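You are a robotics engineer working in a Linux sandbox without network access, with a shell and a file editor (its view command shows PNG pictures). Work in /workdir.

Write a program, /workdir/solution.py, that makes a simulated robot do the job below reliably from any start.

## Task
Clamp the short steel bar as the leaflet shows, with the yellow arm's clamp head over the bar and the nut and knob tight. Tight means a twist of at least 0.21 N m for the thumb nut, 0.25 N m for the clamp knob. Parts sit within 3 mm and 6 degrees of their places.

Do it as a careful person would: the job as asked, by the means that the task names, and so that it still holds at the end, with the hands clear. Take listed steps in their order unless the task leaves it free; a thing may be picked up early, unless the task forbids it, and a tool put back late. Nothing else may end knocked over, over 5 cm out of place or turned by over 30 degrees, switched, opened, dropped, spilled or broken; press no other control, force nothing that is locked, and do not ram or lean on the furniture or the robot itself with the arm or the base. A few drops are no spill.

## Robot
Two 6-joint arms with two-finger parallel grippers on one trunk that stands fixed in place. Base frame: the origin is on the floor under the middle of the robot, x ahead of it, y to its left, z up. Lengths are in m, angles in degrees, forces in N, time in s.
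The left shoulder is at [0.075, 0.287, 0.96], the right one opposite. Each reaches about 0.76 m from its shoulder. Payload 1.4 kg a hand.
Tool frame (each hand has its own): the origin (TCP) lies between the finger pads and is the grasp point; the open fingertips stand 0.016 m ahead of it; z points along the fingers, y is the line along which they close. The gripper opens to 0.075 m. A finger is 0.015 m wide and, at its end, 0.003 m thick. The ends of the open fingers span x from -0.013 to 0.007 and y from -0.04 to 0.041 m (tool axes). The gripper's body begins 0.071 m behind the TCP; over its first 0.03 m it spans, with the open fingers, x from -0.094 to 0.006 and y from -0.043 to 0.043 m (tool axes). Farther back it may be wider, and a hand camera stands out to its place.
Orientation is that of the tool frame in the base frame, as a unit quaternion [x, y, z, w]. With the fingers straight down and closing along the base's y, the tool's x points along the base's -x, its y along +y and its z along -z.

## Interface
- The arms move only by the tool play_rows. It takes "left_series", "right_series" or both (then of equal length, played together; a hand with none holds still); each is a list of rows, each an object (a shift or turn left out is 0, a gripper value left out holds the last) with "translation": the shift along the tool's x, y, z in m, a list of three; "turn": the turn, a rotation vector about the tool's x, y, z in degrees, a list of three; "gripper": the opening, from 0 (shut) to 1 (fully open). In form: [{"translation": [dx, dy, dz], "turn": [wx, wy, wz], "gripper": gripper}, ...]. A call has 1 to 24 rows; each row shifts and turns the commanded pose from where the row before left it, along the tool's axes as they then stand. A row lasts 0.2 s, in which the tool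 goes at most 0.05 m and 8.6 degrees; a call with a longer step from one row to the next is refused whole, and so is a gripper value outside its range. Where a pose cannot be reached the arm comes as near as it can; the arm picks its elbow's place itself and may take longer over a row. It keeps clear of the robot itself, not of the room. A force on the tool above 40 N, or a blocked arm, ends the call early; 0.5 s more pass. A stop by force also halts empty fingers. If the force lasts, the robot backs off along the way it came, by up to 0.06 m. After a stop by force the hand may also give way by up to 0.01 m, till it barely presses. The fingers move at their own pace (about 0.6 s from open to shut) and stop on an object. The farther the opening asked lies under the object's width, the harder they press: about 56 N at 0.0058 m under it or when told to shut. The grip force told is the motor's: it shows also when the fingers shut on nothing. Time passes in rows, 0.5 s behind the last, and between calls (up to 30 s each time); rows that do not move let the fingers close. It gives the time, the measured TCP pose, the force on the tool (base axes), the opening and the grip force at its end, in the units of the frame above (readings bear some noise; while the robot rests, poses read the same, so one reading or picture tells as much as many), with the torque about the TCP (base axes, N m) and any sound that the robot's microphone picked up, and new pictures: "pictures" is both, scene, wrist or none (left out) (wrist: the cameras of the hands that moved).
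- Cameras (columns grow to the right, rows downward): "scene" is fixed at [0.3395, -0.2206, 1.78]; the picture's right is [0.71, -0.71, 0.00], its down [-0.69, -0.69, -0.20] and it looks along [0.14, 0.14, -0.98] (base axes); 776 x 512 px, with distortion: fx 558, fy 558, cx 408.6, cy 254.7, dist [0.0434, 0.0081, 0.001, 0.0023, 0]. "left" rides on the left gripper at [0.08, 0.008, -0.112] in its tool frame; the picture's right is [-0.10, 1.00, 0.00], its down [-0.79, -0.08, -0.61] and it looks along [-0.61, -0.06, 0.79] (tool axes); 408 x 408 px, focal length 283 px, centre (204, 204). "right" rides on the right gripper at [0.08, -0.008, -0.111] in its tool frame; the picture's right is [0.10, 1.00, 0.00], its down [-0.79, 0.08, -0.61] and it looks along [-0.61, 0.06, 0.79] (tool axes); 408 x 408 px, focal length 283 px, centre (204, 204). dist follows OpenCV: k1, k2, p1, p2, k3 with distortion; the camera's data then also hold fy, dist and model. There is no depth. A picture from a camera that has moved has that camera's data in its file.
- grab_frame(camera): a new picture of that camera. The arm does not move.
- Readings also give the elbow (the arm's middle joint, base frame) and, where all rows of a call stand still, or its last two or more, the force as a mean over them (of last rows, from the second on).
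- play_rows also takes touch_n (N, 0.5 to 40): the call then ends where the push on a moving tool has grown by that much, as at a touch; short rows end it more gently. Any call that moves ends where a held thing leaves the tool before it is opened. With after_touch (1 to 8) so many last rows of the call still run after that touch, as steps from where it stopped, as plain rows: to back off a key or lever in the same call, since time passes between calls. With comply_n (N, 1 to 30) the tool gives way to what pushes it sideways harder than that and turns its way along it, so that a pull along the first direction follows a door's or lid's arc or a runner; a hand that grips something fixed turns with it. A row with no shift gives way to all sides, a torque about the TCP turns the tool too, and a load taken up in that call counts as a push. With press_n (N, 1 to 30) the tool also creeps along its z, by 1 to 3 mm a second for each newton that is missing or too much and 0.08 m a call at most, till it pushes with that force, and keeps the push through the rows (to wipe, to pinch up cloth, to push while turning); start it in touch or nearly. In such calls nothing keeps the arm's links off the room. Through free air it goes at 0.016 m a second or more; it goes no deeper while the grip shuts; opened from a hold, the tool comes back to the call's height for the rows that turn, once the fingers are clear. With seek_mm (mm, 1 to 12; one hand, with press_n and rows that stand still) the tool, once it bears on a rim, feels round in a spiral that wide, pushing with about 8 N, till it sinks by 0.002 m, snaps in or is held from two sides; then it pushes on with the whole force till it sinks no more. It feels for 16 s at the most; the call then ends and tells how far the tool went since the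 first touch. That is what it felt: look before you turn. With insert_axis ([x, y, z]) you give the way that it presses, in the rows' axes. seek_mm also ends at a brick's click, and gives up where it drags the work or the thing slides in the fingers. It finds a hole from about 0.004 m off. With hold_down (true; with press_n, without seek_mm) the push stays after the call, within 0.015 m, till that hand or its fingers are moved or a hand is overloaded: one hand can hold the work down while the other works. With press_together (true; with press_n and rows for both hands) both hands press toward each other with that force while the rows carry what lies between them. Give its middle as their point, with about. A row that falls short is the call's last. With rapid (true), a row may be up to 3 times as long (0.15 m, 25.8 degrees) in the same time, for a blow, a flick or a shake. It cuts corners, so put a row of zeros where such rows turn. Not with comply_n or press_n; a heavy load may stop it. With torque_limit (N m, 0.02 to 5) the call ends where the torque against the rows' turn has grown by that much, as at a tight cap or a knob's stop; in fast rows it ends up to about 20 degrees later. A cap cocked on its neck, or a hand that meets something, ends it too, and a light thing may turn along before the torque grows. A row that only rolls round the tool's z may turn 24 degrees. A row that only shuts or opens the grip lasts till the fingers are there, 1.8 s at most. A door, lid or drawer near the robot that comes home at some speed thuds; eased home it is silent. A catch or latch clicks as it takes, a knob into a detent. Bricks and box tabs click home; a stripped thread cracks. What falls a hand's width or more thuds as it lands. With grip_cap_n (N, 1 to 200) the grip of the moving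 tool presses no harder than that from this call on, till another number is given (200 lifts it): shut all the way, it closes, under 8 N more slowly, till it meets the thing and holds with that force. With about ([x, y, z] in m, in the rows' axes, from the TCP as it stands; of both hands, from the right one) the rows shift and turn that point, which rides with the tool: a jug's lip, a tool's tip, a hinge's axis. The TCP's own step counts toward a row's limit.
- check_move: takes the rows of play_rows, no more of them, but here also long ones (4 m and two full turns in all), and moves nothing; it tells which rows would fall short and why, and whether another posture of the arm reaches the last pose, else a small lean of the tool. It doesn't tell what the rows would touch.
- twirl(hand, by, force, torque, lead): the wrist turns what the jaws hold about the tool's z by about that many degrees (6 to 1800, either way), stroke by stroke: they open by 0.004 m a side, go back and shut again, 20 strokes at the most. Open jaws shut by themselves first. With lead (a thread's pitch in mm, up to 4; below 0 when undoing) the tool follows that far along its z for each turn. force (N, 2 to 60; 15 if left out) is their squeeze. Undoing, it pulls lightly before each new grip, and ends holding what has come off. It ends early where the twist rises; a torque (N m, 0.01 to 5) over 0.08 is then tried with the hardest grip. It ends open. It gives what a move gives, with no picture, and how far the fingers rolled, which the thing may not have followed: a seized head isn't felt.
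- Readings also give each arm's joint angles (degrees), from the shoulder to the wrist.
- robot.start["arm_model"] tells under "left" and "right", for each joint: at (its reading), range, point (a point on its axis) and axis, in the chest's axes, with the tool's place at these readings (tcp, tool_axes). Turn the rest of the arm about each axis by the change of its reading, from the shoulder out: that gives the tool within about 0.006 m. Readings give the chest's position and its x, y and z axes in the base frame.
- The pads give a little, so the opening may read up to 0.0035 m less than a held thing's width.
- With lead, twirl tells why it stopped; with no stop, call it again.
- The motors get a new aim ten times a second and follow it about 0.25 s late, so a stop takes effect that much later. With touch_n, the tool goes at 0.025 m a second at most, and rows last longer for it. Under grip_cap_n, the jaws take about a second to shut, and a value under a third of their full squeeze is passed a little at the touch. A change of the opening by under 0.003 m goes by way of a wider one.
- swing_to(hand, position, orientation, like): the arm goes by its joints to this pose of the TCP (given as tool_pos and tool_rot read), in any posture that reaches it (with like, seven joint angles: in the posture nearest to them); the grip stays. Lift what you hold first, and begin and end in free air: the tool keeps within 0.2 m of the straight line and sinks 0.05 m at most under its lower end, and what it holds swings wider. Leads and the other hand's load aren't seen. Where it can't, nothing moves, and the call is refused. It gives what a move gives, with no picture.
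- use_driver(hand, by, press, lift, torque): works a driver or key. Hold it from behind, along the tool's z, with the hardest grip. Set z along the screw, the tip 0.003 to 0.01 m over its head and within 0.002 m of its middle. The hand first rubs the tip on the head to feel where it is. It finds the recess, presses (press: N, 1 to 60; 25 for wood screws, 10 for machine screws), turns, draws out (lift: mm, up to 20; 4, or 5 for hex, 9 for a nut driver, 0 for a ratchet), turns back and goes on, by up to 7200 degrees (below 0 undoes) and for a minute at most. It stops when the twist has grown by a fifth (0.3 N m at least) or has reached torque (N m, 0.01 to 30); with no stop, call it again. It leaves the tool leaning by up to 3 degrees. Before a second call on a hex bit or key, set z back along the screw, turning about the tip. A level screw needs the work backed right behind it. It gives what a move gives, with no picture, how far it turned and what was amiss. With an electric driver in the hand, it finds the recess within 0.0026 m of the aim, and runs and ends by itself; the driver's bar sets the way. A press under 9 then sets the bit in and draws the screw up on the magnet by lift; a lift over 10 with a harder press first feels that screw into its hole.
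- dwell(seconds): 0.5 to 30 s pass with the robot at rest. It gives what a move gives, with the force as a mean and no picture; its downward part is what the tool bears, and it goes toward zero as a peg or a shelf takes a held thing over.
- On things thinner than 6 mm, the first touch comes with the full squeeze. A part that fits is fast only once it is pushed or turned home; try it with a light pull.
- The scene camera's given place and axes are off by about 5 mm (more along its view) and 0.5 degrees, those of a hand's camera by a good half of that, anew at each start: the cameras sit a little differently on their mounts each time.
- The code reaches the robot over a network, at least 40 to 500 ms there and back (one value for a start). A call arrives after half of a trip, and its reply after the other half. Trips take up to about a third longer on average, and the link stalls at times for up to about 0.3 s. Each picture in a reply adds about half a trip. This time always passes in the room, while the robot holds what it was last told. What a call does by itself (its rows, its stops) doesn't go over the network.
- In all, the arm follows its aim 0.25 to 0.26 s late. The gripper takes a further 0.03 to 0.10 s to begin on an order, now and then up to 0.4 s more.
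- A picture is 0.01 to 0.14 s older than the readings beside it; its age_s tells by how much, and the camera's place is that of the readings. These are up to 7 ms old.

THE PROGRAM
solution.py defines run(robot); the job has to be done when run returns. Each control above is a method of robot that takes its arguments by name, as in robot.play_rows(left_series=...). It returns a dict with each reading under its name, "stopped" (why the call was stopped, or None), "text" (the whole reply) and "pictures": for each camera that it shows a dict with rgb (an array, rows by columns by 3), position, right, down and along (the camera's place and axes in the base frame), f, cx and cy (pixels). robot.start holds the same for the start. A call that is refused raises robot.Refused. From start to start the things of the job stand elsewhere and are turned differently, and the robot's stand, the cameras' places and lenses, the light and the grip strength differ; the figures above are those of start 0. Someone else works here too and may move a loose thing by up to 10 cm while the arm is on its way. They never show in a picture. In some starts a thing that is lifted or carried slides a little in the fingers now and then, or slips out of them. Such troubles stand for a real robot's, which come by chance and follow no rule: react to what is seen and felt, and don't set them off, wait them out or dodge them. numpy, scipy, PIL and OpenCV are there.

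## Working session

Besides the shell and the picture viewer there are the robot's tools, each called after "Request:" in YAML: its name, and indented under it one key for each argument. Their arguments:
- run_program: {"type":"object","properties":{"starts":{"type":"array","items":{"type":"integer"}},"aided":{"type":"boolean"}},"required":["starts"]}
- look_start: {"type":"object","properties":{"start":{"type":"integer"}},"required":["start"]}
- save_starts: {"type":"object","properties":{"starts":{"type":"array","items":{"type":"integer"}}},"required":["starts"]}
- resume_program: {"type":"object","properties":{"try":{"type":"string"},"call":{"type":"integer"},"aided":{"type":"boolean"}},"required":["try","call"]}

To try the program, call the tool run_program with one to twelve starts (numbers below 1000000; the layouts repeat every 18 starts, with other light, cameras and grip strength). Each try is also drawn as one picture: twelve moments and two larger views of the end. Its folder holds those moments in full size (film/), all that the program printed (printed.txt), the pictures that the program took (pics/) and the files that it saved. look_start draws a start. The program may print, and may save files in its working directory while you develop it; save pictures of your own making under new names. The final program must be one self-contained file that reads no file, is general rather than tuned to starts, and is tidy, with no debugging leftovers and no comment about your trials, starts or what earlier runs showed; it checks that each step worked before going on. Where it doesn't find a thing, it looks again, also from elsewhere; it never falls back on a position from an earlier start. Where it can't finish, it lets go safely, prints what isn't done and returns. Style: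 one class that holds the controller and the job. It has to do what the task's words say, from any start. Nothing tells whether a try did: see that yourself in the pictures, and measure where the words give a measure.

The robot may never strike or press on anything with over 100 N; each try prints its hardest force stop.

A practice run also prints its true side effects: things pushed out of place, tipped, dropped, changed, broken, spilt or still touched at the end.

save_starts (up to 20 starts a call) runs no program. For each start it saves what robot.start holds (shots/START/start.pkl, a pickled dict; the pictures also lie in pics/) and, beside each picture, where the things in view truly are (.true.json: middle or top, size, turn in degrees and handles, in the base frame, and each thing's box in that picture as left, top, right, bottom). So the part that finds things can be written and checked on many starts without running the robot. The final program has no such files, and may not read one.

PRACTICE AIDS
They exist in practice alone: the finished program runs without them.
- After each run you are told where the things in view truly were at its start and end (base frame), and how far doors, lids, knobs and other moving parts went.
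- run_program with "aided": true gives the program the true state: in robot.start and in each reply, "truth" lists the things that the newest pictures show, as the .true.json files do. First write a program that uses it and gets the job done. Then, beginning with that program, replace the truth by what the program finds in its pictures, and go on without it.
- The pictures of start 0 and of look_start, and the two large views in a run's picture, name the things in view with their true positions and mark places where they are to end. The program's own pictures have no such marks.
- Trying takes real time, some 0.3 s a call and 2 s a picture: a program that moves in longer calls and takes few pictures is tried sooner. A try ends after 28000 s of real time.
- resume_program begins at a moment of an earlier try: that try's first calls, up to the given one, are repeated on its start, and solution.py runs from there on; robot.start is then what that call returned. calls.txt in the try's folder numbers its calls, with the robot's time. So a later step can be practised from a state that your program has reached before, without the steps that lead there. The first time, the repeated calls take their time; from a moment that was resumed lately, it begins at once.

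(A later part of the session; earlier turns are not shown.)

```bash
cd /workdir && cat src/c_fit.py
```

```text
# ---------------------------------------------------------------- fitting shapes to pictures

EDGE_NOISE = 1.0


def view_of(picture):
    """A picture with its lens distortion taken out, and the camera's pose as the robot tells it."""
    f, centre = picture["f"], np.array([picture["cx"], picture["cy"]]) - 0.5
    rgb = np.ascontiguousarray(picture["rgb"])
    if "dist" in picture:
        lens = np.array([[f, 0, centre[0]], [0, picture["fy"], centre[1]], [0, 0, 1]])
        plain = np.array([[f, 0, centre[0]], [0, f, centre[1]], [0, 0, 1]])
        rgb = cv2.undistort(rgb, lens, np.array(picture["dist"], float), None, plain)
    axes = Rotation.from_matrix(np.c_[picture["right"], picture["down"], picture["along"]]).as_matrix()
    return Record(rgb=cv2.GaussianBlur(rgb.astype(np.float32), (0, 0), 0.6), f=f, centre=centre,
                  size=np.array(rgb.shape[1::-1]), told=pose(axes, 1000 * np.array(picture["position"])))


def project(view, points):
    return points[..., :2] / np.maximum(points[..., 2:], 1) * view.f + view.centre


def rays_through(view, pixels):
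    return np.c_[(pixels - view.centre) / view.f, np.ones(len(pixels))]


def within(view, pixels, margin=0):
    return ((pixels >= margin) & (pixels <= view.size - 1 - margin)).all(-1)


def sample(image, pixels):
    pixels = pixels.astype(np.float32)
    return cv2.remap(image, pixels[..., 0], pixels[..., 1], cv2.INTER_LINEAR, borderMode=cv2.BORDER_REPLICATE)


def tone(rgb):
    """Log colour as brightness, red against green, and blue against both."""
    return np.log(rgb + 12) @ np.array([[0.5, 1.2, -0.5], [0.6, -1.2, -0.5], [0.2, 0.0, 1.0]], np.float32)


def flow(view, T, points):
    """Pixels of a body's points, and how they move with a twist of the body."""
    c = carry(T, points)
    lens = np.zeros((len(c), 2, 3))
    lens[:, 0, 0] = lens[:, 1, 1] = view.f / c[:, 2]
    lens[:, :, 2] = -view.f * c[:, :2] / c[:, 2:] ** 2
    along = lens @ T[:3, :3]
    return project(view, c), np.concatenate([np.radians(np.cross(points[:, None], along)), along], 2)


def outline(view, solids, T, others, up):
    """The edge points of a body that a camera can see, with the step of colour to expect at each."""
    eye = inv(T)[:3, 3]
    keep = []
    for s in solids:
        facing = (s.planes[:, :3] @ eye + s.planes[:, 3] > 0)[s.sides]
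        keep.append((facing[:, 0] != facing[:, 1]) | (s.sharp & facing[:, 0]))
    index = np.flatnonzero(np.concatenate(keep))
    points, tangents = (np.vstack([getattr(s, k) for s in solids])[index] for k in ("points", "tangents"))
    c = carry(T, points)
    pixels = project(view, c)
    along = project(view, carry(T, points + tangents)) - pixels
    ok = np.flatnonzero((c[:, 2] > 20) & within(view, pixels, 4) & (norm(along, axis=1) * c[:, 2] > 0.2 * view.f))
    index, points, c, pixels, along = index[ok], points[ok], c[ok], pixels[ok], along[ok]
    across = along[:, ::-1] * (1, -1) / norm(along, axis=1)[:, None]
    probes = np.vstack([pixels + k * across for k in (0, -1, 1, -3, 3)])
    depth, colours, normals = cast([(solids, T)] + others, rays_through(view, probes))
    colours, light = colours.reshape(5, -1), (normals @ up).reshape(5, -1)
    light[colours == ""] = 1
    shades = np.array([COLOURS[k] for k in colours[1:3].ravel()]).reshape(2, -1, 3) * (0.55 + 0.45 * light[1:3, :, None])
    shades = tone(np.where((colours[1:3] == "hole")[..., None], 0.35 * shades[::-1], shades))
    step = shades[1] - shades[0]
    normals = normals.reshape(5, -1, 3)
    grazing = ((normals[1:3] * c).sum(2) > -0.4 * norm(c, axis=1)) & (colours[1:3] != "")
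    unsure = (norm(step, axis=1) < 0.2) | (grazing | np.isin(colours[1:3], ("steel", "finger"))).any(0)
    step[norm(step, axis=1) < 0.2] = X
    ok = ((depth[:len(c)] > c[:, 2] - 0.8) & ~(colours == "hand").any(0)
          & ((colours[1] != colours[2]) | ((normals[1] * normals[2]).sum(1) < 0.8)))
    return Record(index=index[ok], points=points[ok], across=across[ok], unsure=unsure[ok],
                  step=step[ok], colours=colours[1:3, ok],
                  weight=np.minimum(1, norm(along[ok], axis=1) * 0.75))


def likeness(steps, expected, unsure):
    """From 0 to 1: how well steps of colour that are seen agree with those expected."""
    size = norm(steps, axis=-1)
    trust = np.where(norm(expected[..., 1:], axis=-1, keepdims=True) > 0.15, np.float32([0.25, 1, 1]), np.float32(1))
    steps, expected = steps * trust, expected * trust
    cosine = (steps * expected).sum(-1) / (norm(steps, axis=-1) * norm(expected, axis=-1) + 1e-6)
    cosine = np.where(unsure, np.maximum(np.maximum(cosine, -0.85 * cosine), 0.7), np.maximum(cosine, 0.3))
    return cosine ** 3 * size ** 2 / (size ** 2 + 0.12 ** 2)


def edges_near(view, edge, pixels, reach):
    """Looks across each edge point for steps in the picture: their offsets and their likeness."""
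    offsets = np.arange(-reach - 2, reach + 2.01, 0.5)
    line = pixels[:, None] + offsets[:, None] * edge.across[:, None]
    beside = edge.across[:, None, ::-1] * (1, -1)
    profile = sum(sample(view.rgb, line + k * beside) for k in (-1.2, 0, 1.2)) / 3
    slope = norm(profile[:, 4:] - profile[:, :-4], axis=2)
    before, peak, after = slope[:, :-2], slope[:, 1:-1], slope[:, 2:]
    tones = tone(profile)
    score = likeness(tones[:, 6:] - tones[:, :-6], edge.step[:, None], edge.unsure[:, None])
    score *= (peak > before) & (peak >= after)
    found = offsets[3:-3] + 0.25 * np.clip((after - before) / (2 * peak - before - after + 1e-9), -1, 1)
    best = np.argsort(-score, 1)[:, :max(2, int(reach // 2))]
    return np.take_along_axis(found, best, 1), np.take_along_axis(score, best, 1)


def refine(view, edge, T, prior, firmness, widths):
    """Draws a body's edges onto those in the picture, looking less and less widely."""
    for width in widths:
        pixels, motion = flow(view, T, edge.points)
        J = np.einsum("ni,nij->nj", edge.across, motion)
        found, score = edges_near(view, edge, pixels, np.ceil(2.5 * width))
        off, twist = twist_between(prior, T), np.zeros(6)
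        for _ in range(4):
            miss = found - (J @ twist)[:, None]
            belief = score * np.exp(-0.5 * (miss / width) ** 2)
            total = belief.sum(1)
            aim = (belief * found).sum(1) / (total + 1e-9)
            weight = edge.weight * total / (total + 0.25)
            info = (J.T * weight) @ J / (EDGE_NOISE * max(1, width)) ** 2
            pull = (J.T * weight) @ aim / (EDGE_NOISE * max(1, width)) ** 2
            twist = np.linalg.solve(info + firmness, pull - firmness @ off)
        T = twisted(T, twist)
    off = off + twist
    matched = edge.weight @ belief.max(1)
    return Record(pose=T, info=info, matched=matched, share=matched / edge.weight.sum(), edge=edge,
                  merit=matched - off @ firmness @ off, aim=aim - J @ twist, weight=weight)


def likely_poses(view, edge, T, covariance, count):
    """Tries many poses round T against a blurred chart of the picture's edges and gives the best few."""
    pick = np.unique(np.linspace(0, len(edge.points) - 1, 300).astype(int))
    pixels, motion = flow(view, T, edge.points[pick])
    tones = cv2.resize(tone(view.rgb), None, fx=0.5, fy=0.5, interpolation=cv2.INTER_AREA)
    low = np.maximum((pixels.min(0) / 2 - 40).astype(int), 0)
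    high = (pixels.max(0) / 2 + 40).astype(int)
    slopes = [cv2.Sobel(tones[low[1]:high[1], low[0]:high[0]], -1, *d, ksize=1) for d in ((1, 0), (0, 1))]
    sector = np.round(np.arctan2(edge.across[pick, 1], edge.across[pick, 0]) / (np.pi / 6))
    trend = np.sign(edge.step[pick]) * (np.abs(edge.step[pick]) > (0.35, 0.18, 0.3))
    _, first, kind = np.unique(np.c_[sector % 12, trend, edge.unsure[pick]], axis=0, return_index=True,
                               return_inverse=True)
    charts = []
    for k in pick[first]:
        cos, sin = edge.across[k].tolist()
        steps, side = cos * slopes[0] + sin * slopes[1], cos * slopes[1] - sin * slopes[0]
        power = (steps ** 2).sum(2)
        chart = likeness(steps, edge.step[k].astype(np.float32), edge.unsure[k]) \
            * (power / (power + (side ** 2).sum(2) + 1e-6)) ** 3
        chart = cv2.GaussianBlur(cv2.dilate(chart.astype(np.float32), np.ones((3, 3))), (0, 0), 1.0)
        charts.append(np.pad(chart - cv2.blur(chart, (15, 15)) * 0.7, 1))
    charts, firmness = np.array(charts), inv(covariance)

    def merit(twists):
        at = ((pixels + np.einsum("nij,kj->kni", motion, twists, optimize=True)) / 2 - low + 1.25).astype(int)
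        at = np.clip(at, 0, np.array(charts.shape[:0:-1]) - 1)
        return charts[kind.ravel(), at[..., 1], at[..., 0]] @ edge.weight[pick] \
            - 0.3 * ((twists @ firmness) * twists).sum(1)

    draw, root = np.random.default_rng(0), np.linalg.cholesky(covariance)
    twists = 1.3 * draw.standard_normal((4000, 6)) @ root.T
    grain = np.linalg.cholesky(inv(firmness + np.einsum("nij,nik->jk", motion, motion) / len(pick) / 3 ** 2))
    twists = twists[np.argsort(-merit(twists))[:40]]
    for scale in (1, 0.8, 0.6, 0.4):
        tries = twists[:, None] + scale * draw.standard_normal((40, 30, 6)) @ grain.T
        tries[:, 0] = twists
        twists = tries[np.arange(40), merit(tries.reshape(-1, 6)).reshape(40, 30).argmax(1)]
    chosen = []
    for twist in twists[np.argsort(-merit(twists))]:
        if len(chosen) < count and all(norm(motion @ (twist - other), axis=1).mean() > 3 for other in chosen):
            chosen.append(twist)
    return [twisted(T, twist) for twist in chosen]


def fit(view, solids, prior, covariance, others, up, search=0):
    """The pose of a body in the camera's axes, near a prior one; None if too little of it is in view."""
    edge, firmness = outline(view, solids, prior, others, up), inv(covariance)
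    if len(edge.points) < 8:
        return None
    starts = [prior] + (likely_poses(view, edge, prior, covariance, search) if search else [])
    best = max((refine(view, edge, T, prior, firmness, (4, 2.5, 1.5, 1)) for T in starts), key=lambda r: r.merit)
    edge = outline(view, solids, best.pose, others, up)
    if len(edge.points) < 8:
        return None
    return refine(view, edge, best.pose, prior, firmness, (2, 1.2, 0.8))


# ---------------------------------------------------------------- telling things by colour

HUES = {"table": (-0.27, -0.03), "grey": (0.02, -0.02), "blue": (-0.5, 0.6), "red": (1.3, -0.85),
        "yellow": (0.14, -2.0), "brass": (0.18, -1.05), "orange": (0.9, -1.15), "wood": (0.33, -0.5)}


def colour_masks(view):
    """Which pixels show which colour; the grey of the gripper at the picture's lower edge sets the balance."""
    tones = tone(view.rgb)
    hue = tones[..., 1:] - np.median(tones[-40:, 130:-130, 1:], axis=(0, 1))
    nearest = norm(hue[:, :, None] - np.float32(list(HUES.values())), axis=-1).argmin(-1)
    masks = {name: nearest == i for i, name in enumerate(HUES)}
    ground = np.median(tones[..., 0][masks["table"]]) if masks["table"].sum() > 500 else np.median(tones[..., 0])
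    masks["dark"] = (masks["grey"] | masks["table"]) & (tones[..., 0] < ground - 0.7)
    masks["bright"] = masks["grey"] & (tones[..., 0] > ground + 0.6)
    masks["steel"] = masks["grey"]
    masks["cherry"] = masks["red"] | masks["orange"]
    return masks


def silhouette(view, bodies, grow=0):
    """The pixels that (solids, pose) pairs cover."""
    mask = np.zeros(view.size[::-1], np.uint8)
    for solids, T in bodies:
        for s in solids:
            corners = carry(T, s.points if len(s.points) > 24 else s.corners)
            if (corners[:, 2] > 10).sum() > 2:
                pixels = np.clip(project(view, corners[corners[:, 2] > 10]), -5000, 5000)
                cv2.fillConvexPoly(mask, cv2.convexHull(pixels.round().astype(np.int32)), 1)
    return cv2.dilate(mask, np.ones((2 * grow + 1,) * 2, np.uint8)) > 0


def on_level(view, camera, pixels, height):
    """Where the rays through pixels meet a level plane; far away for those that rise."""
    rays = rays_through(view, pixels) @ camera[:3, :3].T
    return camera[:3, 3] + rays * ((height - camera[2, 3]) / np.minimum(rays[:, 2:], -1e-3))


def guess_fixture(view, masks, camera):
    """The level pose that lays the red bridge, the yellow arm and the grey plate best on their colours, and how well."""
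    rows, columns = np.nonzero(masks["red"])
    seeds = np.unique((on_level(view, camera, np.c_[columns, rows], 95)[:, :2] / 10).round(), axis=0) * 10
    seeds = seeds[norm(seeds - camera[:2, 3], axis=1) < 700]
    if not len(seeds):
        return 0, None
    seeds = seeds[::1 + len(seeds) // 200]
    marks = [("red", 2, lattice(np.r_[-175, -90:90:25], (PIN_HOLE,), (92,))),
             ("red", -1, lattice(range(-175, 90, 40), (PIN_HOLE - 60, PIN_HOLE + 50), (104,))),
             ("yellow", 3, lattice((PARKED,), range(0, 130, 20), (92,))),
             ("grey", 0.5, lattice(range(-170, 90, 60), (-120, -70, -20), (PLATE_TOP,))),
             ("table", 0.5, lattice((-215, 115), range(-120, 90, 50), (0,)))]
    turns = np.array([pose(Z * yaw) @ shift(-x, -PIN_HOLE) for yaw in range(0, 360, 5) for x in (-70, 40)])
    poses = np.repeat(turns[None], len(seeds), 0)
    poses[..., :2, 3] += seeds[:, None]
    poses, score = poses.reshape(-1, 4, 4), 0
    for colour, weight, points in marks:
        chart = cv2.GaussianBlur(np.pad(masks[colour].astype(np.float32), 1), (0, 0), 2.5)
        pixels = np.clip(project(view, carry(inv(camera) @ poses, points)) + 1.5, 0, view.size + 1).astype(int)
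        score = score + weight * (chart[pixels[..., 1], pixels[..., 0]] * within(view, pixels - 1)).sum(1)
    return score.max(), poses[score.argmax()]
```

```bash
cd /workdir && cat src/d_arm.py
```

```text
# ---------------------------------------------------------------- an arm's geometry

AXES = np.array([Z, Y, Y, Y, X, Z])
LINKS = np.array([(20, 0, 0), (0, 0, 264), (0, 0, 252.25), (0, 0, 73.7), (0, 0, 0), (44, 0, 166.4)])
SPINS = [np.pad(np.cross(np.eye(3), axis), (0, 1)) for axis in AXES]
REACHES = [pose(at=link) for link in LINKS]
SOFTNESS = np.degrees(1 / np.array([80, 80, 80, 14, 11, 10]))  # degrees that a joint gives for each N m
FRICTION = np.array([0.25, 0.9, 0.7, 0.6, 0.4, 0.35])  # degrees that a moving joint trails its aim
RANGES = np.array([(-140, 140), (-85, 115), (0, 158), (-72, 99), (-85, 85), (-115, 115)])


def frames(angles):
    """From the shoulder: the frame of each joint and, last, that of the tool; also for a stack of postures."""
    turn = np.radians(np.asarray(angles, float).T)[..., None, None]
    chain = [np.broadcast_to(np.eye(4), turn.shape[1:-2] + (4, 4))]
    for spin, link, angle in zip(SPINS, REACHES, turn):
        chain.append(chain[-1] @ (np.eye(4) + np.sin(angle) * spin + (1 - np.cos(angle)) * (spin @ spin)) @ link)
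    return np.array(chain)


def angles_for(T):
    """The joint angles for tool poses given from the shoulder; a pose out of reach gives a straight elbow."""
    x, z = T[..., :3, 0], T[..., :3, 2]
    wrist = T[..., :3, 3] - T[..., :3, :3] @ LINKS[5]
    swing = np.arctan2(wrist[..., 1], wrist[..., 0])
    out = np.stack([np.cos(swing), np.sin(swing), 0 * swing], -1)
    pitch = np.arctan2((z * out).sum(-1), z[..., 2]) % (2 * np.pi)
    upper, fore, short = LINKS[1:4, 2]
    r = (wrist * out).sum(-1) - LINKS[0, 0] - short * np.sin(pitch)
    h = wrist[..., 2] - short * np.cos(pitch)
    elbow = np.arccos(np.clip((r * r + h * h - upper ** 2 - fore ** 2) / (2 * upper * fore), -1, 1))
    lift = np.arctan2(r, h) - np.arctan2(fore * np.sin(elbow), upper + fore * np.cos(elbow))
    unrolled = np.cos(pitch)[..., None] * out - np.sin(pitch)[..., None] * Z
    return np.degrees(np.stack([swing, lift, elbow, pitch - lift - elbow, np.arcsin(np.cross(z, out)[..., 2]),
                                np.arctan2((np.cross(unrolled, x) * z).sum(-1), (unrolled * x).sum(-1))], -1))


def off_body(tools):
    """How far tool poses, as the robot reads them, are from those that it refuses for meeting its own body."""
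    balls = hand_balls(75)
    return (room(carry(tools, balls[:, :3]), [(TRUNK, np.eye(4))]) - balls[:, 3]).min(-1)


def jacobian(chain):
    """The twist of the tool for a degree of each joint."""
    tool = inv(chain[-1])
    return np.array([adjoint(tool @ joint)[:, :3] @ axis for joint, axis in zip(chain, AXES)]).T


def leverage(chain, force, torque=0 * Z):
    """The torque on each joint, in N m, of a force and a torque at the tool, both in the shoulder's axes."""
    axes, arms = np.einsum("nij,nj->ni", chain[:6, :3, :3], AXES), (chain[6, :3, 3] - chain[:6, :3, 3]) / 1000
    return (axes * (np.cross(arms, force) + torque)).sum(1)


def rows_between(A, B):
    """As few rows as will take the tool from one pose to another."""
    whole = twist_between(A, B)
    count = 1 + int(max(norm(whole[:3]) / 8.4, norm(whole[3:]) / 49))
    poses = [twisted(A, whole * i / count) for i in range(count + 1)]
    twists = [twist_between(*pair) for pair in zip(poses, poses[1:])]
    return [{"turn": twist[:3].tolist(), "translation": (twist[3:] / 1000).tolist()} for twist in twists]
```

```bash
cd /workdir && sed -n 1,340p src/e_job.py
```

```text
# ---------------------------------------------------------------- the controller and the job

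BENCH_HEIGHT = 740
HOVER = 45
# What an arm's readings may be off by: joint zeros, sag, backlash, its base, its camera's mount, and the rest.
ARM_DOUBT = [[1.6] * 6, [0, 0.25, 0.25, 0.25, 0.15, 0], [0.06] + [0.04] * 5, [0.4] * 3 + [3] * 3,
             [0.25] * 3 + [2, 2, 3.2], [0.15] * 3 + [0.7] * 3]
BACKLASH = np.array([-0.14, -0.04, 0, -0.03, -0.07, -0.03])
EXACT = spread(0.02, 0.05)


class Trouble(Exception):
    """A step that did not work out."""


class Dropped(Trouble):
    """A part has left the fingers."""


class BarClamp:
    def __init__(self, robot):
        self.robot = robot
        self.fixture = shift(z=BENCH_HEIGHT)
        self.errors = np.zeros((13, 6))
        self.doubt = np.diag(np.ravel([[0.1, 0.1, 10, 60, 60, 15]] + 2 * ARM_DOUBT) ** 2 + 1e-8)
        self.hands = [self.new_hand("left", 1, 1), self.new_hand("right", -1, 7)]
        self.take(robot.start)
        self.frame = []
        self.carriage = None
        self.station = PARKED
        kinds = part_kinds()
        self.parts = [Record(name=name, kind=kinds[name], pose=None, last=None, seated=False, astray=False)
                      for name in ["vee block", *kinds]]

    def new_hand(self, name, side, row):
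        start = self.robot.start
        points = 1000 * (np.array(start["arm_model"][name]["point"]) + start["chest position"])
        shoulder, tool = shift(*points[0, :2], points[1, 2]), self.told_tool(start, name)
        angles = angles_for(inv(shoulder) @ tool)
        return Record(name=name, side=side, row=row, shoulder=shoulder, angles=angles, aim=angles, lash=np.zeros(6),
                      mount=inv(tool) @ view_of(start["pictures"][name]).told, view=None, held=None, parked=False,
                      placed=False, shunned=[], push=np.zeros(6))

    def part(self, name):
        return next(p for p in self.parts if p.name == name)

    def other(self, hand):
        return self.hands[hand is self.hands[0]]

    # ------------------------------------------------------------ where the hands truly are

    @staticmethod
    def told_tool(reply, name):
        return pose(Rotation.from_quat(reply[name + "_tool_rot"]).as_matrix(), 1000 * np.array(reply[name + "_tool_pos"]))

    def take(self, reply):
        """Takes in a reply; what was learnt of an arm's passing error fades as the arm moves."""
        self.reply = reply
        for hand in self.hands:
            picture = reply["pictures"].get(hand.name)
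            hand.view = picture and view_of(picture)
            tool = hand.view.told @ inv(hand.mount) if picture else self.told_tool(reply, hand.name)
            angles = angles_for(inv(hand.shoulder) @ tool)
            moved, hand.angles = angles - hand.angles, angles
            hand.lash = np.clip(hand.lash + moved / 0.15, -1, 1)
            hand.opening = 1000 * reply[hand.name + "_width"]
            keep, passing = np.exp(-norm(moved) / 30 - 0.03 * (norm(moved) > 0.2)), 6 * (hand.row + 5) + np.arange(6)
            self.errors[hand.row + 5] *= keep
            self.doubt[passing] *= keep
            self.doubt[:, passing] *= keep
            self.doubt[passing, passing] += (1 - keep ** 2) * np.square(ARM_DOUBT[5])
        return reply

    def shoulder(self, hand):
        return inv(twisted(self.fixture, self.errors[0])) @ twisted(hand.shoulder, self.errors[hand.row + 3])

    def misreading(self, hand, angles):
        zeros, sag, lash = self.errors[hand.row:hand.row + 3]
        return zeros + sag * leverage(frames(angles), 2 * Z) + (lash + BACKLASH) * hand.lash

    def tool(self, hand, angles=None):
        """The true pose of a hand's tool in the fixture's frame."""
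        angles = hand.angles if angles is None else angles
        return twisted(self.shoulder(hand) @ frames(angles + self.misreading(hand, angles))[-1], self.errors[hand.row + 5])

    def mount(self, hand):
        return twisted(hand.mount, self.errors[hand.row + 4])

    def camera(self, hand):
        return self.tool(hand) @ self.mount(hand)

    def angles(self, hand, tool):
        """The readings at which the tool truly has this pose."""
        true = angles_for(inv(self.shoulder(hand)) @ twisted(tool, -self.errors[hand.row + 5]))
        return np.clip(true - self.misreading(hand, true), *RANGES.T)

    def sensitivity(self, hand, where):
        """How a body's pose, as the hand's camera sees it, changes with each of the errors."""
        back, chain, H = inv(where), frames(hand.angles), np.zeros((13, 6, 6))
        shoulder, tool, camera = (-adjoint(back @ T) for T in (self.shoulder(hand), self.tool(hand), self.camera(hand)))
        joints = tool @ jacobian(chain)
        H[0] = adjoint(back)
        H[hand.row:hand.row + 6] = joints, joints * leverage(chain, 2 * Z), joints * hand.lash, shoulder, camera, tool
        return np.hstack(H)

    def learn(self, hand, found, where, leeway=EXACT):
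        """A Kalman step from a fitted body that is known to stand at `where`, give or take `leeway`."""
        before, hand.placed = self.errors.copy(), True
        for _ in range(2):
            H = self.sensitivity(hand, where)
            gain = self.doubt @ H.T @ found.info @ inv(np.eye(6) + (H @ self.doubt @ H.T + leeway) @ found.info)
            miss = twist_between(inv(self.camera(hand)) @ where, found.pose) + H @ (self.errors - before).ravel()
            self.errors = before + (gain @ miss).reshape(before.shape)
        self.doubt = self.doubt - gain @ H @ self.doubt
        self.doubt = (self.doubt + self.doubt.T) / 2

    # ------------------------------------------------------------ seeing

    def bodies(self, but=None):
        """All that stands on the bench, as (solids, pose) pairs."""
        every = [(self.frame, np.eye(4))] + [(p.kind.solids, p.pose) for p in self.parts if p.pose is not None]
        every += [(CARRIAGE, self.carriage)] if self.carriage is not None else []
        return [(solids, T) for solids, T in every if but is None or solids is not but[0] or T is not but[1]]

    def own_bodies(self, hand, load=True):
        """The hand and its load, in its camera's axes."""
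        own = [(finger_solids(hand.opening, "hand", 0.8) + PALM, inv(self.mount(hand)))]
        return own + ([(hand.held.part.kind.solids, hand.held.seen)] if hand.held and load else [])

    def surroundings(self, hand, but=None, load=True):
        back = inv(self.camera(hand))
        return [(solids, back @ T) for solids, T in self.bodies(but)] + self.own_bodies(hand, load)

    def view(self, hand):
        if hand.view is None:
            self.take({**self.reply, "pictures": self.robot.grab_frame(camera=hand.name)["pictures"]})
        return hand.view

    def masks(self, hand):
        view = self.view(hand)
        if not hasattr(view, "masks"):
            hidden = silhouette(view, self.own_bodies(hand), 3)
            view.masks = {name: mask & ~hidden for name, mask in colour_masks(view).items()} | {"any": ~hidden}
        return view.masks

    def sight(self, hand, solids, where, leeway, search=0, instead=None):
        """Fits a body that stands near `where` to the hand's picture."""
        view, H, camera = self.view(hand), self.sensitivity(hand, where), self.camera(hand)
        others = self.surroundings(hand, instead or (solids, where))
        return fit(view, solids, inv(camera) @ where, H @ self.doubt @ H.T + leeway, others, camera[2, :3], search)

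    def sight_fingers(self, hand):
        """Learns how the camera sits on its mount from where the fingers show."""
        rows = 6 * (hand.row + 4) + np.arange(6)
        mount = self.mount(hand)
        H = -adjoint(mount) @ np.eye(self.errors.size)[rows]
        doubt = H @ self.doubt @ H.T + spread(0.2, 0.7)
        shield = [([box((-100, 14), (-90, 90), (-105, -52), "hand", 200)], inv(mount))]
        found = fit(self.view(hand), finger_solids(hand.opening, "finger"), inv(mount), doubt, shield,
                    self.camera(hand)[2, :3], 3)
        if found and found.share > 0.15:
            gain = self.doubt @ H.T @ found.info @ inv(np.eye(6) + doubt @ found.info)
            self.errors += (gain @ twist_between(inv(mount), found.pose)).reshape(-1, 6)
            self.doubt = self.doubt - gain @ H @ self.doubt

    def sight_fixture(self, hand):
        """Puts the hand's place right by the fixture, if enough of that is in view."""
        where = np.eye(4)
        for search in (0, 5):
            view, H, camera = self.view(hand), self.sensitivity(hand, where), self.camera(hand)
            found = fit(view, self.frame, inv(camera), H @ self.doubt @ H.T + spread(0.1, 0.5),
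                        self.surroundings(hand)[1:], camera[2, :3], search)
            if found is None or found.edge.weight.sum() < 50:
                return False
            if found.share > (0.33 if search else 0.45) and found.matched > 30:
                self.learn(hand, found, where)
                return True
        return False

    def find_fixture(self):
        solids = FIXTURE + carriage_solids(PARKED)
        for hand in self.hands:
            self.sight_fingers(hand)
        turns = [(hand, None) for hand in self.hands] + [(hand, swing * hand.side) for swing in (-30, 5, -55, 35)
                                                         for hand in self.hands]
        for hand, swing in turns:
            if swing is not None:
                self.travel(hand, self.tool(hand, np.array([swing, 5, 62, 93, 0, 0])), opening=75, least=280)
            view, camera = self.view(hand), self.camera(hand)
            score, guess = guess_fixture(view, self.masks(hand), camera)
            found = score > 12 and fit(view, solids, inv(camera) @ guess, spread(3, (10, 10, 14), shift(-60, 60, 70)),
                                       self.own_bodies(hand), camera[2, :3], 6)
            if found and found.share > 0.42 and found.matched > 120:
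                where = camera @ found.pose
                self.fixture = self.fixture @ pose(Z * heading(where[:3, 0]), (*where[:2, 3], 0))
                self.frame = solids
                return self.learn(hand, found, np.eye(4))
        raise Trouble("the fixture was not found")

    @staticmethod
    def leeway(part, where, turn, move):
        """How far a part that lies on a level face may be off."""
        spin = 0.01 if part.kind.round and abs(where[2, 2]) > 0.9 else turn
        return spread((0.3, 0.3, spin), (move, move, 0.3), pose(where[:3, :3].T, part.kind.middle))

    def levelled(self, hand, part, where, found):
        """The pose `where`, slid and turned on its level to where a fit has found the part."""
        seen, middle = self.camera(hand) @ found.pose, part.kind.middle
        result = pose(Z * heading((seen @ inv(where))[:3, 0])) @ where
        result[:2, 3] += (carry(seen, middle) - carry(result, middle))[:2]
        return result

    def coverage(self, hand, part, seen):
        """Which pixels a part should fill, and the share of them that show its colour."""
        view, masks = self.view(hand), self.masks(hand)
        rows, columns = np.nonzero(silhouette(view, [(part.kind.solids[:1 if part.name == "index pin" else 9], seen)]))
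        pick = slice(None, None, 1 + len(rows) // 300)
        rays = rays_through(view, np.c_[columns, rows][pick])
        clear = cast([(part.kind.solids, seen)], rays)[0] < cast(self.surroundings(hand, (part.kind.solids, part.pose)), rays)[0]
        clear &= masks["any"][rows, columns][pick]
        return Record(rows=rows, columns=columns, clear=clear.mean() if len(rows) else 0,
                      share=masks[part.kind.colour][rows, columns][pick][clear].mean() if clear.any() else 0)

    def try_pose(self, hand, part, where, turn, move, search):
        """Fits a part near a pose; gives the fit if both its edges and its colour agree."""
        found = self.sight(hand, part.kind.solids, where, self.leeway(part, where, turn, move), search,
                           (part.kind.solids, part.pose))
        if found is None or found.share < 0.28 * part.kind.contrast or found.matched < 5:
            return None
        found.cover, found.where = self.coverage(hand, part, found.pose), self.levelled(hand, part, where, found)
        return found if (found.cover.share > 0.55 or part.name == "ram") and found.cover.clear > 0.25 else None

    def accept(self, hand, part, found):
        self.learn(hand, found, found.where, self.leeway(part, found.where, 20, 20))
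        part.pose = self.levelled(hand, part, found.where, found)

    def track(self, hand, part, move=4):
        """Looks whether a part is still where it was, and puts its place right."""
        found = self.try_pose(hand, part, part.pose, 4, move, 3)
        if found:
            self.accept(hand, part, found)
        return bool(found)

    @staticmethod
    def lose(part, where):
        part.pose, part.last = None, where[:3, 3] * (1, 1, 0)

    @staticmethod
    def floor(point):
        return PLATE_TOP if -190 < point[0] < 90 and abs(point[1]) < 135 else 0

    def spot(self, hand, part):
        """Searches the hand's picture for a part, by patches of its colour."""
        view, masks, camera, kind = self.view(hand), self.masks(hand), self.camera(hand), part.kind
        holder = self.part("holder").pose
        if part.name in ("index pin", "ram") and holder is not None:
            for x in (-30, 30):
                seat = holder @ shift(x, 0, 2 if part.name == "index pin" else 0)
                taken = any(p.pose is not None and norm(p.pose[:2, 3] - seat[:2, 3]) < 10 for p in self.parts)
                found = not taken and self.try_pose(hand, part, seat, 0, 1.5, 0)
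                if found:
                    return self.accept(hand, part, found)
        if part.name in ("index pin", "ram") and not part.astray:
            return None
        known = self.surroundings(hand)
        seen = masks["any"] & ~silhouette(view, [([s for s in solids if s.colour in (kind.colour, "red", "yellow")], T)
                                                 for solids, T in known], 2)
        mask = masks[kind.colour] & seen
        if kind.colour == "steel":
            mask &= masks["bright"] | ~silhouette(view, known[:1], 4)
        mask = cv2.morphologyEx(mask.astype(np.uint8), cv2.MORPH_OPEN, np.ones((3, 3)))
        _, labels, stats, centres = cv2.connectedComponentsWithStats(mask)
        sides, guesses = np.sort(kind.size), []
        for label in 1 + np.argsort(-stats[1:, 4])[:12]:
            point = on_level(view, camera, centres[label:label + 1], sides[0] / 2)[0]
            point = on_level(view, camera, centres[label:label + 1], sides[0] / 2 + self.floor(point))[0]
            area = stats[label, 4] * (carry(inv(camera), point)[2] / view.f) ** 2
            if (0.3 * sides[0] * sides[1] < area < 2.2 * sides[1] * sides[2] and abs(point[0] + 50) < 510
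                    and -260 < point[1] < 300 and (part.astray or not self.floor(point))):
                guesses += self.guesses(hand, part, labels == label, seen, point)
        best = None
        for overlap, where in sorted(guesses, key=lambda g: -g[0])[:6 if part.astray else 3]:
            found = overlap > 0.4 and self.try_pose(hand, part, where, 12, 4, 0)
            if found:
                found.score = found.share / kind.contrast + found.cover.share + overlap + 0.1 * (found.where[2, 2] > 0.9)
                best = found if found.score > (best.score if best else 1.75) else best
        if best:
            self.accept(hand, part, best)

    def guesses(self, hand, part, patch, seen, point):
        """Ways that a part may lie near a point, each with how well it then covers a patch of the picture."""
        view, camera, kind = self.view(hand), self.camera(hand), part.kind
        centre, guesses = np.argwhere(patch).mean(0)[::-1], []
        for rest in kind.rests if part.astray else kind.rests[:1]:
            upright = abs(rest[2, 2]) > 0.9
            for yaw in [0] if kind.round and upright else range(0, 180 if upright else 360, 15):
                where = pose(Z * yaw) @ rest
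                where[:3, 3] += (*(point - carry(where, kind.middle))[:2], self.floor(point))
                shape = silhouette(view, [(kind.solids, inv(camera) @ where)]) & seen
                if shape.any():
                    moments = cv2.moments(shape.view(np.uint8))
                    ends = np.array([centre, (moments["m10"] / moments["m00"], moments["m01"] / moments["m00"])])
                    where[:3, 3] += np.subtract(*on_level(view, camera, ends, point[2]))
                    shape = silhouette(view, [(kind.solids, inv(camera) @ where)]) & seen
                    guesses.append(((shape & patch).sum() / (shape | patch).sum(), where))
        return guesses

    def scan(self, hand):
        """Looks over the whole picture: the fixture, loose parts that have been moved, and those still missing."""
        if not self.sight_fixture(hand) and not hand.placed:
            return
        for part in self.parts:
            if part.pose is not None and not part.seated:
                cover = self.coverage(hand, part, inv(self.camera(hand)) @ part.pose)
                if (cover.clear > 0.6 and len(cover.rows) > 150 and cover.share < 0.35 and part.name != "ram"
                        and not self.track(hand, part, 8)):
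                    self.lose(part, part.pose)
        held = [h.held.part for h in self.hands if h.held]
        for part in reversed(self.parts):
            if part.pose is None and not any(part is p for p in held):
                self.spot(hand, part)

    def look_at(self, point, distance, hands=None, skip=0):
        """Brings a camera to where it sees a point from above, clear of the fingers, and scans the picture."""
        ray = pose(Y * -18)[:3, 2]
        options = []
        for hand in hands or self.hands:
            swing = heading(point - self.shoulder(hand)[:3, 3])
            tools = np.array([pose(Z * (swing + turn), point) @ pose(Y * (180 - lean)) @ pose(at=-distance * ray - hand.mount[:3, 3])
                              for turn in range(-60, 61, 20) for lean in range(-20, 60, 10)])
            costs = self.costs(hand, tools, 75, margin=25) + 0.5 * hand.parked
            options += [(cost, hand, tool) for cost, tool in zip(costs, tools) if cost < np.inf]
        if options:
            _, hand, tool = sorted(options, key=lambda o: o[0])[min(skip, len(options) - 1)]
            self.travel(hand, tool, opening=75)
            self.scan(hand)
            return hand

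    def search(self, parts, near=None):
        """Looks round the bench, nearest places first, till the parts are found."""
```

```bash
cd /workdir && sed -n 340,700p src/e_job.py
```

```text
        """Looks round the bench, nearest places first, till the parts are found."""
        places = [np.array([x, y, 0]) for y in (0, -110, 120) for x in (-310, 200, -60)]
        if near is not None:
            places = [near] + sorted(places, key=lambda p: norm(p - near))
        for distance, skip in ((340, 0), (270, 6)):
            for place in places:
                if all(p.pose is not None for p in parts):
                    return
                self.look_at(place, distance, skip=skip)
        missing = [p.name for p in parts if p.pose is None]
        if missing:
            raise Trouble("not found: " + ", ".join(missing))

    # ------------------------------------------------------------ planning

    def obstacles(self, hand, but=None):
        other, base = self.other(hand), inv(twisted(self.fixture, self.errors[0]))
        return self.bodies(but) + [(BENCH, np.eye(4)), (TRUNK, base)] + [(HAND, self.tool(other))] * other.parked

    def gaps(self, hand, tools, opening, but=None, load=None):
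        """For each tool pose, how much room the hand and its load have."""
        balls = hand_balls(opening)
        if load is not None:
            balls = np.vstack([balls, np.c_[load, np.zeros(len(load))]])
        points = carry(tools, balls[:, :3])
        gaps = room(points, self.obstacles(hand, but)) - balls[:, 3]
        if but is not None:
            gaps = np.minimum(gaps, np.where(balls[:, 3] > 20, room(points, [but]) - balls[:, 3], 60))
        behind = (145 + 0.5 * points[..., 2] - points[..., 1]) * 0.9 - balls[:, 3]
        behind = np.where((points[..., 2] < 300) & (np.abs(points[..., 0] + 120) < 360), behind, 60)
        return gaps.min(1), behind.min(1)

    def costs(self, hand, tools, opening, but=None, rises=(0,), margin=0):
        """How awkward each tool pose is for a hand; infinite where it is out of reach or has no room."""
        costs = 4 * (1 + tools[:, 2, 2]) + 3 * tools[:, 2, 1] ** 2
        for rise in rises:
            angles = angles_for(inv(self.shoulder(hand)) @ shift(z=rise) @ tools) - self.errors[hand.row]
            slack = np.minimum(angles - RANGES[:, 0] - (0, 0, 14, 0, 0, 0), RANGES[:, 1] - angles)
            strain = (np.exp(-np.maximum(slack, 0) / (5, 5, 16, 4, 10, 10)) * (2, 2, 4, 1, 2, 1.5)).sum(1)
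            costs += np.where(slack.min(1) > 0, (strain + 0.3 * (angles[:, 5] / 90) ** 2) / len(rises), np.inf)
            able = np.flatnonzero(costs < np.inf)
            if len(able):
                gaps, behind = self.gaps(hand, shift(z=rise) @ tools[able], opening, but)
                costs[able] += np.where(gaps > margin - 1, np.exp(-(gaps - margin) / 4) * 0.5, np.inf)
                costs[able] += np.maximum(15 + margin - behind, 0) / 10
                body = off_body(hand.shoulder @ frames(angles[able])[-1])
                costs[able] += np.where(body > 2, 6 * np.exp(-body / 7), np.inf)
        for shunned in hand.shunned:
            apart = (tools - shunned)[:, :3] / (0.5, 0.5, 0.5, 40)
            costs += 6 * np.exp(-(apart ** 2).sum((1, 2)))
        return costs

    def grasps(self, hand, part, where, slack, rises=(0, HOVER), sweep=0):
        """For each way of holding a part that lies at `where`: the least cost, and the part's turn that has it.

        With a sweep, the hand must also be able to turn the part clockwise by so many degrees."""
        kind, costs = part.kind, np.zeros((len(part.kind.grips), len(part.kind.turns)))
        for width in {g.width for g in kind.grips}:
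            index = [i for i, g in enumerate(kind.grips) if g.width == width]
            tools = (where @ kind.turns)[None] @ np.array([kind.grips[i].tool for i in index])[:, None]
            costs[index] = self.costs(hand, tools.reshape(-1, 4, 4), width + slack, (kind.solids, where), rises).reshape(len(index), -1)
        costs = np.mean([np.roll(costs, k, 1) for k in range(1 + sweep // 10)], 0)
        return costs.min(1), costs.argmin(1)

    def plan(self, part, goal):
        """The next move of a part: straight to its goal, or to a place from where it can be taken there."""
        rest, part.pose = part.pose, None
        try:
            here = [self.grasps(hand, part, rest, 22) for hand in self.hands]
            there = [self.grasps(hand, part, goal, 10) for hand in self.hands]
            ends = [(goal, there, 0)]
            if min((a[0] + 1.5 * b[0]).min() for a, b in zip(here, there)) > 1.5 * min(b[0].min() for b in there) + 5:
                for x, y in STAGING:
                    for yaw in [0] if part.kind.round else range(0, 180, 30):
                        where = pose(Z * yaw, (x, y, self.floor((x, y))))
                        if part.name != "index pin" and room(carry(where, part.kind.corners), self.bodies()[1:]).min() > 25:
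                            between = [self.grasps(hand, part, where, 22) for hand in self.hands]
                            ends.append((where, between, 3 + min((a[0] + 1.5 * b[0]).min() for a, b in zip(between, there))))
        finally:
            part.pose = rest
        moves = []
        for where, ending, later in ends:
            for hand, start, end in zip(self.hands, here, ending):
                costs = start[0] + end[0] * (1.5 if where is goal else 0.5) + later
                i = costs.argmin()
                moves.append(Record(cost=costs[i], hand=hand, grip=part.kind.grips[i], turn=part.kind.turns[start[1][i]],
                                    target=where @ part.kind.turns[end[1][i]], direct=where is goal))
        move = min(moves, key=lambda m: m.cost)
        if move.cost == np.inf:
            raise Trouble(f"no hand can take the {part.name} to its place")
        return move

    # ------------------------------------------------------------ moving

    def play(self, hand, path, opening=None, picture=False, **options):
        """Sends the arm's aim through a list of joint angles, one to a row."""
        poses = frames([hand.aim, *path])[-1]
        rows = [row for A, B in zip(poses, poses[1:]) for row in rows_between(A, B)] + [{}] * picture
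        if opening is not None:
            rows[0]["gripper"] = float(np.clip(opening / 75, 0, 1))
        hand.aim, hand.parked = path[-1], False
        for i in range(0, len(rows), 24):
            self.take(self.robot.play_rows(**{hand.name + "_series": rows[i:i + 24]}, **options,
                                           pictures="wrist" if picture and i + 24 >= len(rows) else "none"))
            if self.reply["stopped"] or "out of reach" in self.reply["text"]:
                self.anchor(hand)
                self.check_grip(hand)
                return False
        return True

    def check_grip(self, hand, seen=True):
        held = hand.held
        if held and (not seen or abs(hand.opening - held.grip.width + 1.5) > 4):
            self.lose(held.part, self.load(hand))
            hand.held, held.part.astray = None, True
            self.jaws(hand, 75)
            raise Dropped(f"the {held.part.name} slipped out of the fingers")

    def anchor(self, hand):
        """Sets the arm's aim to where the arm is, after a call that has left the aim unknown."""
        T = hand.shoulder @ frames(hand.angles)[-1]
        hand.aim = hand.angles
        self.take(self.robot.swing_to(hand=hand.name, position=(T[:3, 3] / 1000).tolist(),
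                                      orientation=Rotation.from_matrix(T[:3, :3]).as_quat().tolist()))

    def lead(self, hand, angles, force=0 * Z, torque=0 * Z):
        """The aim at which the soft arm, in this posture, carries its load and pushes with a force and a torque."""
        weight, back = hand.held.part.kind.weight if hand.held else 0, self.shoulder(hand)[:3, :3].T
        return angles + SOFTNESS * leverage(frames(angles), back @ (force + weight * Z), back @ torque)

    def glide(self, hand, stops, pace, force=0 * Z, **options):
        """Moves through joint angles at so many mm a row at the most, easing in and out."""
        path = [hand.angles]
        for stop in stops:
            path += list(np.linspace(path[-1], stop, 2 + int(np.abs(stop - path[-1]).max() / 3))[1:])
        poses = frames(path)[-1]
        steps = np.array([twist_between(A, B) for A, B in zip(poses, poses[1:])])
        way = np.r_[0, np.cumsum(np.maximum(norm(steps[:, 3:], axis=1) / pace, norm(steps[:, :3], axis=1) / 7.5) + 1e-9)]
        count = int(way[-1] + 2) if way[-1] > 1 else 1
        speeds = np.minimum(1, np.minimum(np.arange(count) + 1, count - np.arange(count)) / 2)
        marks = np.r_[0, np.cumsum(speeds) / speeds.sum() * way[-1]]
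        path = np.array([np.interp(marks, way, joint) for joint in np.array(path).T]).T
        drag, aims = np.zeros(6), []
        for before, angles in zip(path, path[1:]):
            drag = np.clip(drag + 3 * (angles - before) * FRICTION, -0.85 * FRICTION, 0.85 * FRICTION)
            aims.append(self.lead(hand, angles, force) + drag)
        hand.push = np.zeros(6)
        return self.play(hand, aims, **options)

    def line(self, hand, start, end):
        """Joint angles along a straight way of the tool."""
        twist = twist_between(start, end)
        count = 1 + int(max(norm(twist[3:]) / 20, norm(twist[:3]) / 5))
        return [self.angles(hand, twisted(start, twist * (i + 1) / count)) for i in range(count)]

    def slide(self, hand, tool, pace=12, **options):
        return self.glide(hand, self.line(hand, self.tool(hand), tool), pace, **options)

    def travel(self, hand, tool, opening=None, least=0, parking=False):
        """Takes a hand up, over all that is in the way, and down to a pose; the other hand makes way first."""
        other = self.other(hand)
        if not other.parked and not parking:
            self.park(other)
        start, width = self.tool(hand), max(hand.opening, opening or 0)
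        load = carry(self.mount(hand) @ hand.held.seen, hand.held.part.kind.corners) if hand.held else None
        ways = []
        for height in range(least, 381, 20):
            first, second = (shift(z=max(0, height - T[2, 3])) @ T for T in (start, tool))
            up, down = self.line(hand, start, first), self.line(hand, tool, second)
            across = np.linspace(up[-1], down[-1], 2 + int(np.abs(up[-1] - down[-1]).max() / 3))
            gaps = self.gaps(hand, np.array([self.tool(hand, angles) for angles in across]), width, load=load)
            gap = np.min([*gaps, off_body(hand.shoulder @ frames(across)[-1])])
            ways.append((min(gap, 22), -height, up + down[::-1] + [self.angles(hand, tool)]))
            if gap >= 22:
                break
        return self.glide(hand, max(ways, key=lambda w: w[:2])[2], 30 if hand.held else 42, opening=opening,
                          picture=not parking)

    def park(self, hand):
        rest = self.tool(hand, np.array([25 * hand.side, -5, 85, 93, 0, 0]))
        self.travel(hand, rest, least=0 if self.frame else 280, parking=True)
        hand.parked = True

    def coax(self, hand, tool, force=0 * Z, **options):
        """One step toward a pose: a faint tremor, and more push for each joint that has stayed stuck."""
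        before, target = hand.angles, self.angles(hand, tool)
        miss = target - before
        aim = self.lead(hand, target, force) + np.clip(0.5 * miss, -0.6 * FRICTION, 0.6 * FRICTION) + hand.push
        went = self.play(hand, [aim + 0.4 * FRICTION, aim - 0.3 * FRICTION, aim], **options)
        left = target - hand.angles
        stuck = np.abs(left - miss) < 0.3 * np.abs(miss)
        hand.push = np.clip(hand.push + 0.35 * left + stuck * 0.3 * FRICTION * np.tanh(left / 0.3),
                            -2 * FRICTION, 2 * FRICTION)
        return went

    def settle(self, hand, tool, level=0.7, upright=1.5, tries=8):
        """Coaxes the sticky joints to a pose, to within so many mm on the level and upright."""
        for attempt in range(tries + 1):
            now = self.tool(hand)
            off = now[:3, 3] - tool[:3, 3]
            if norm(off[:2]) < level and abs(off[2]) < upright and norm(twist_between(now, tool)[:3]) < 1.2:
                return True
            if attempt == tries or not self.coax(hand, tool):
                return False

    def jaws(self, hand, opening, **options):
        self.take(self.robot.play_rows(**{hand.name + "_series": [{"gripper": float(np.clip(opening / 75, 0, 1))}]},
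                                       pictures="none", **options))

    # ------------------------------------------------------------ picking

    def sight_load(self, hand):
        """Finds how the held part lies in the fingers."""
        self.check_grip(hand)
        held, view = hand.held, self.view(hand)
        pads, others = inv(self.mount(hand) @ held.seen) @ pose(at=PAD), self.surroundings(hand, load=False)
        same, slid = (fit(view, held.part.kind.solids, held.seen, spread(turn, move, pads), others,
                          self.camera(hand)[2, :3], search)
                      for turn, move, search in (((0.5, 0.7, 0.5), 0.5, 0), ((1, 7, 1), (4, 0.5, 4), 5)))
        if same and slid:
            held.seen = slid.pose if slid.merit > 1.15 * same.merit + 2 and slid.share > same.share else same.pose

    def pick(self, part, move):
        """Takes a part up as planned; False if it is not where it was, or does not stay in the fingers."""
        hand, opening = move.hand, move.grip.width + 22
        planned = part.pose @ move.turn @ move.grip.tool
        self.travel(hand, shift(z=HOVER) @ planned, opening)
        self.scan(hand)
        for height in (HOVER, 14, 0):
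            if height < HOVER:
                self.slide(hand, shift(z=height + 3) @ tool)
                self.settle(hand, shift(z=height) @ tool, 2.5 if height else 1.2, 3 if height else 1.5)
                self.sight_fixture(hand)
            if part.pose is not None and not self.track(hand, part, 6 if height == HOVER else 2):
                self.lose(part, part.pose)
            tool = None if part.pose is None else part.pose @ move.turn @ move.grip.tool
            if tool is None or norm(tool[:3, 3] - planned[:3, 3]) > 20 or norm(twist_between(tool, planned)[:3]) > 15:
                self.slide(hand, shift(z=HOVER - height) @ self.tool(hand))
                return False
        self.settle(hand, tool, 1.5, 1.5, tries=4)
        self.jaws(hand, 0)
        pads = pose(at=PAD)
        miss = twist_between(self.tool(hand) @ pads, tool @ pads) * (0, 1, 0, 1, 0, 1)
        grasp = twisted(pads, miss) @ inv(move.grip.tool @ pads)
        hand.held = Record(part=part, grip=move.grip, seen=inv(self.mount(hand)) @ grasp)
        part.pose = None
        self.slide(hand, shift(z=HOVER) @ self.tool(hand), picture=True)
        self.sight_load(hand)
        return True

    # ------------------------------------------------------------ placing

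    def load(self, hand):
        """Where the held part is."""
        return self.camera(hand) @ hand.held.seen

    def holding(self, hand, where):
        """The tool's pose that has the held part at `where`."""
        return where @ inv(self.mount(hand) @ hand.held.seen)

    def observe(self, hand):
        self.sight_fixture(hand)
        self.sight_load(hand)

    def poise(self, hand, where, level=0.6):
        """Brings the held part to a pose in free air near by, by sight."""
        off = (where - self.load(hand))[:3, 3]
        if norm(off) > 3:
            self.slide(hand, self.holding(hand, shift(z=1.5) @ where), 6)
        self.settle(hand, self.holding(hand, where), 1.5, 2)
        self.observe(hand)
        self.settle(hand, self.holding(hand, where), level, 1.5)

    def bring(self, hand, where):
        self.travel(hand, self.holding(hand, where))
        self.observe(hand)

    def sink(self, hand, goal, mouth):
        """Lowers the held part into a close fit that begins so far above its goal; feels round where it catches."""
        for hop in range(4):
            self.poise(hand, shift(z=mouth + 3) @ goal)
            self.slide(hand, self.holding(hand, shift(z=mouth - 5) @ goal), 2, force=-0.5 * Z)
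            for step in range(9):
                off = (self.load(hand) - goal)[:3, 3]
                if off[2] < mouth - 2.8:
                    return
                aside = pose(Z * 137.5 * (step + hop))[:3, 0] * (1 + 0.2 * step)
                way = (aside - off) * (1, 1, 0)
                self.coax(hand, self.holding(hand, shift(*aside[:2], off[2] - 1) @ goal), 0.5 * way / max(norm(way), 1) - 2 * Z)
            self.slide(hand, shift(z=4) @ self.tool(hand), 4)
        raise Trouble(f"the {hand.held.part.name} does not go in")

    def lower(self, hand, goal, mouths=()):
        """Takes the held part to its goal, through the mouths of its fits, till it bears there."""
        self.bring(hand, shift(z=max(mouths, default=0) + 22) @ goal)
        for mouth in mouths:
            self.sink(hand, goal, mouth)
        if not mouths:
            self.poise(hand, shift(z=4) @ goal, 1)
        self.slide(hand, self.holding(hand, shift(z=-2) @ goal), 3, force=-0.5 * Z)
        for push in (1, 2, 3, 4):
            if (self.load(hand) - goal)[2, 3] > 1:
                self.coax(hand, self.holding(hand, goal), -push * Z)
        self.observe(hand)

    def release(self, hand):
        """Eases the arm, opens the fingers and lifts them clear."""
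        held, hand.held = hand.held, None
        held.part.pose = self.camera(hand) @ held.seen
        self.play(hand, [hand.angles])
        self.jaws(hand, held.grip.width + 18)
        self.slide(hand, shift(z=HOVER) @ self.tool(hand), picture=True)
        self.sight_fixture(hand)

    # ------------------------------------------------------------ screwing

    def stroke_plan(self, part):
        """The hand, its first pose and the angle that suit best for turning a part on its thread."""
        options = []
        for hand in self.hands:
            for sweep in (40, 60, 90, 120, 150, 180):
                costs, turns = self.grasps(hand, part, part.pose, 20, (0,), sweep)
                i = costs.argmin()
                options.append(Record(cost=costs[i] + 300 / sweep + hand.parked, hand=hand, sweep=sweep,
                                      grip=part.kind.grips[i], turn=part.kind.turns[turns[i]]))
        best = min(options, key=lambda o: o.cost)
        if best.cost == np.inf:
            raise Trouble(f"no hand can turn the {part.name}")
        return best

    def circle(self, hand, axis, tool, angles):
        """Joint angles for a tool that swings about the upright axis of a pose."""
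        return [self.angles(hand, axis @ pose(Z * angle) @ inv(axis) @ tool) for angle in angles]

    def gauge(self, hand, part):
        """Measures how far down its thread a part has come."""
        self.sight_fixture(hand)
        leeway = spread((0.3, 0.3, 0.01), (0.4, 0.4, 1.5))
        found = self.sight(hand, part.kind.solids, part.pose, leeway, 3)
        if found and found.share > 0.25:
            self.learn(hand, found, part.pose, leeway)
            part.pose = shift(z=(self.camera(hand) @ found.pose - part.pose)[2, 3]) @ part.pose

    # ------------------------------------------------------------ the job

    def install(self, part, goal, mouths=()):
        for _ in range(8):
            self.search([part], part.last)
            move = self.plan(part, goal)
            try:
                if self.pick(part, move):
                    self.lower(move.hand, move.target, mouths if move.direct else ())
                    self.release(move.hand)
                    part.pose = move.target
                    if self.track(move.hand, part) and move.direct:
                        part.seated = True
                        return
            except Dropped:
                self.scan(move.hand)
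        raise Trouble(f"the {part.name} is not in its place")
```

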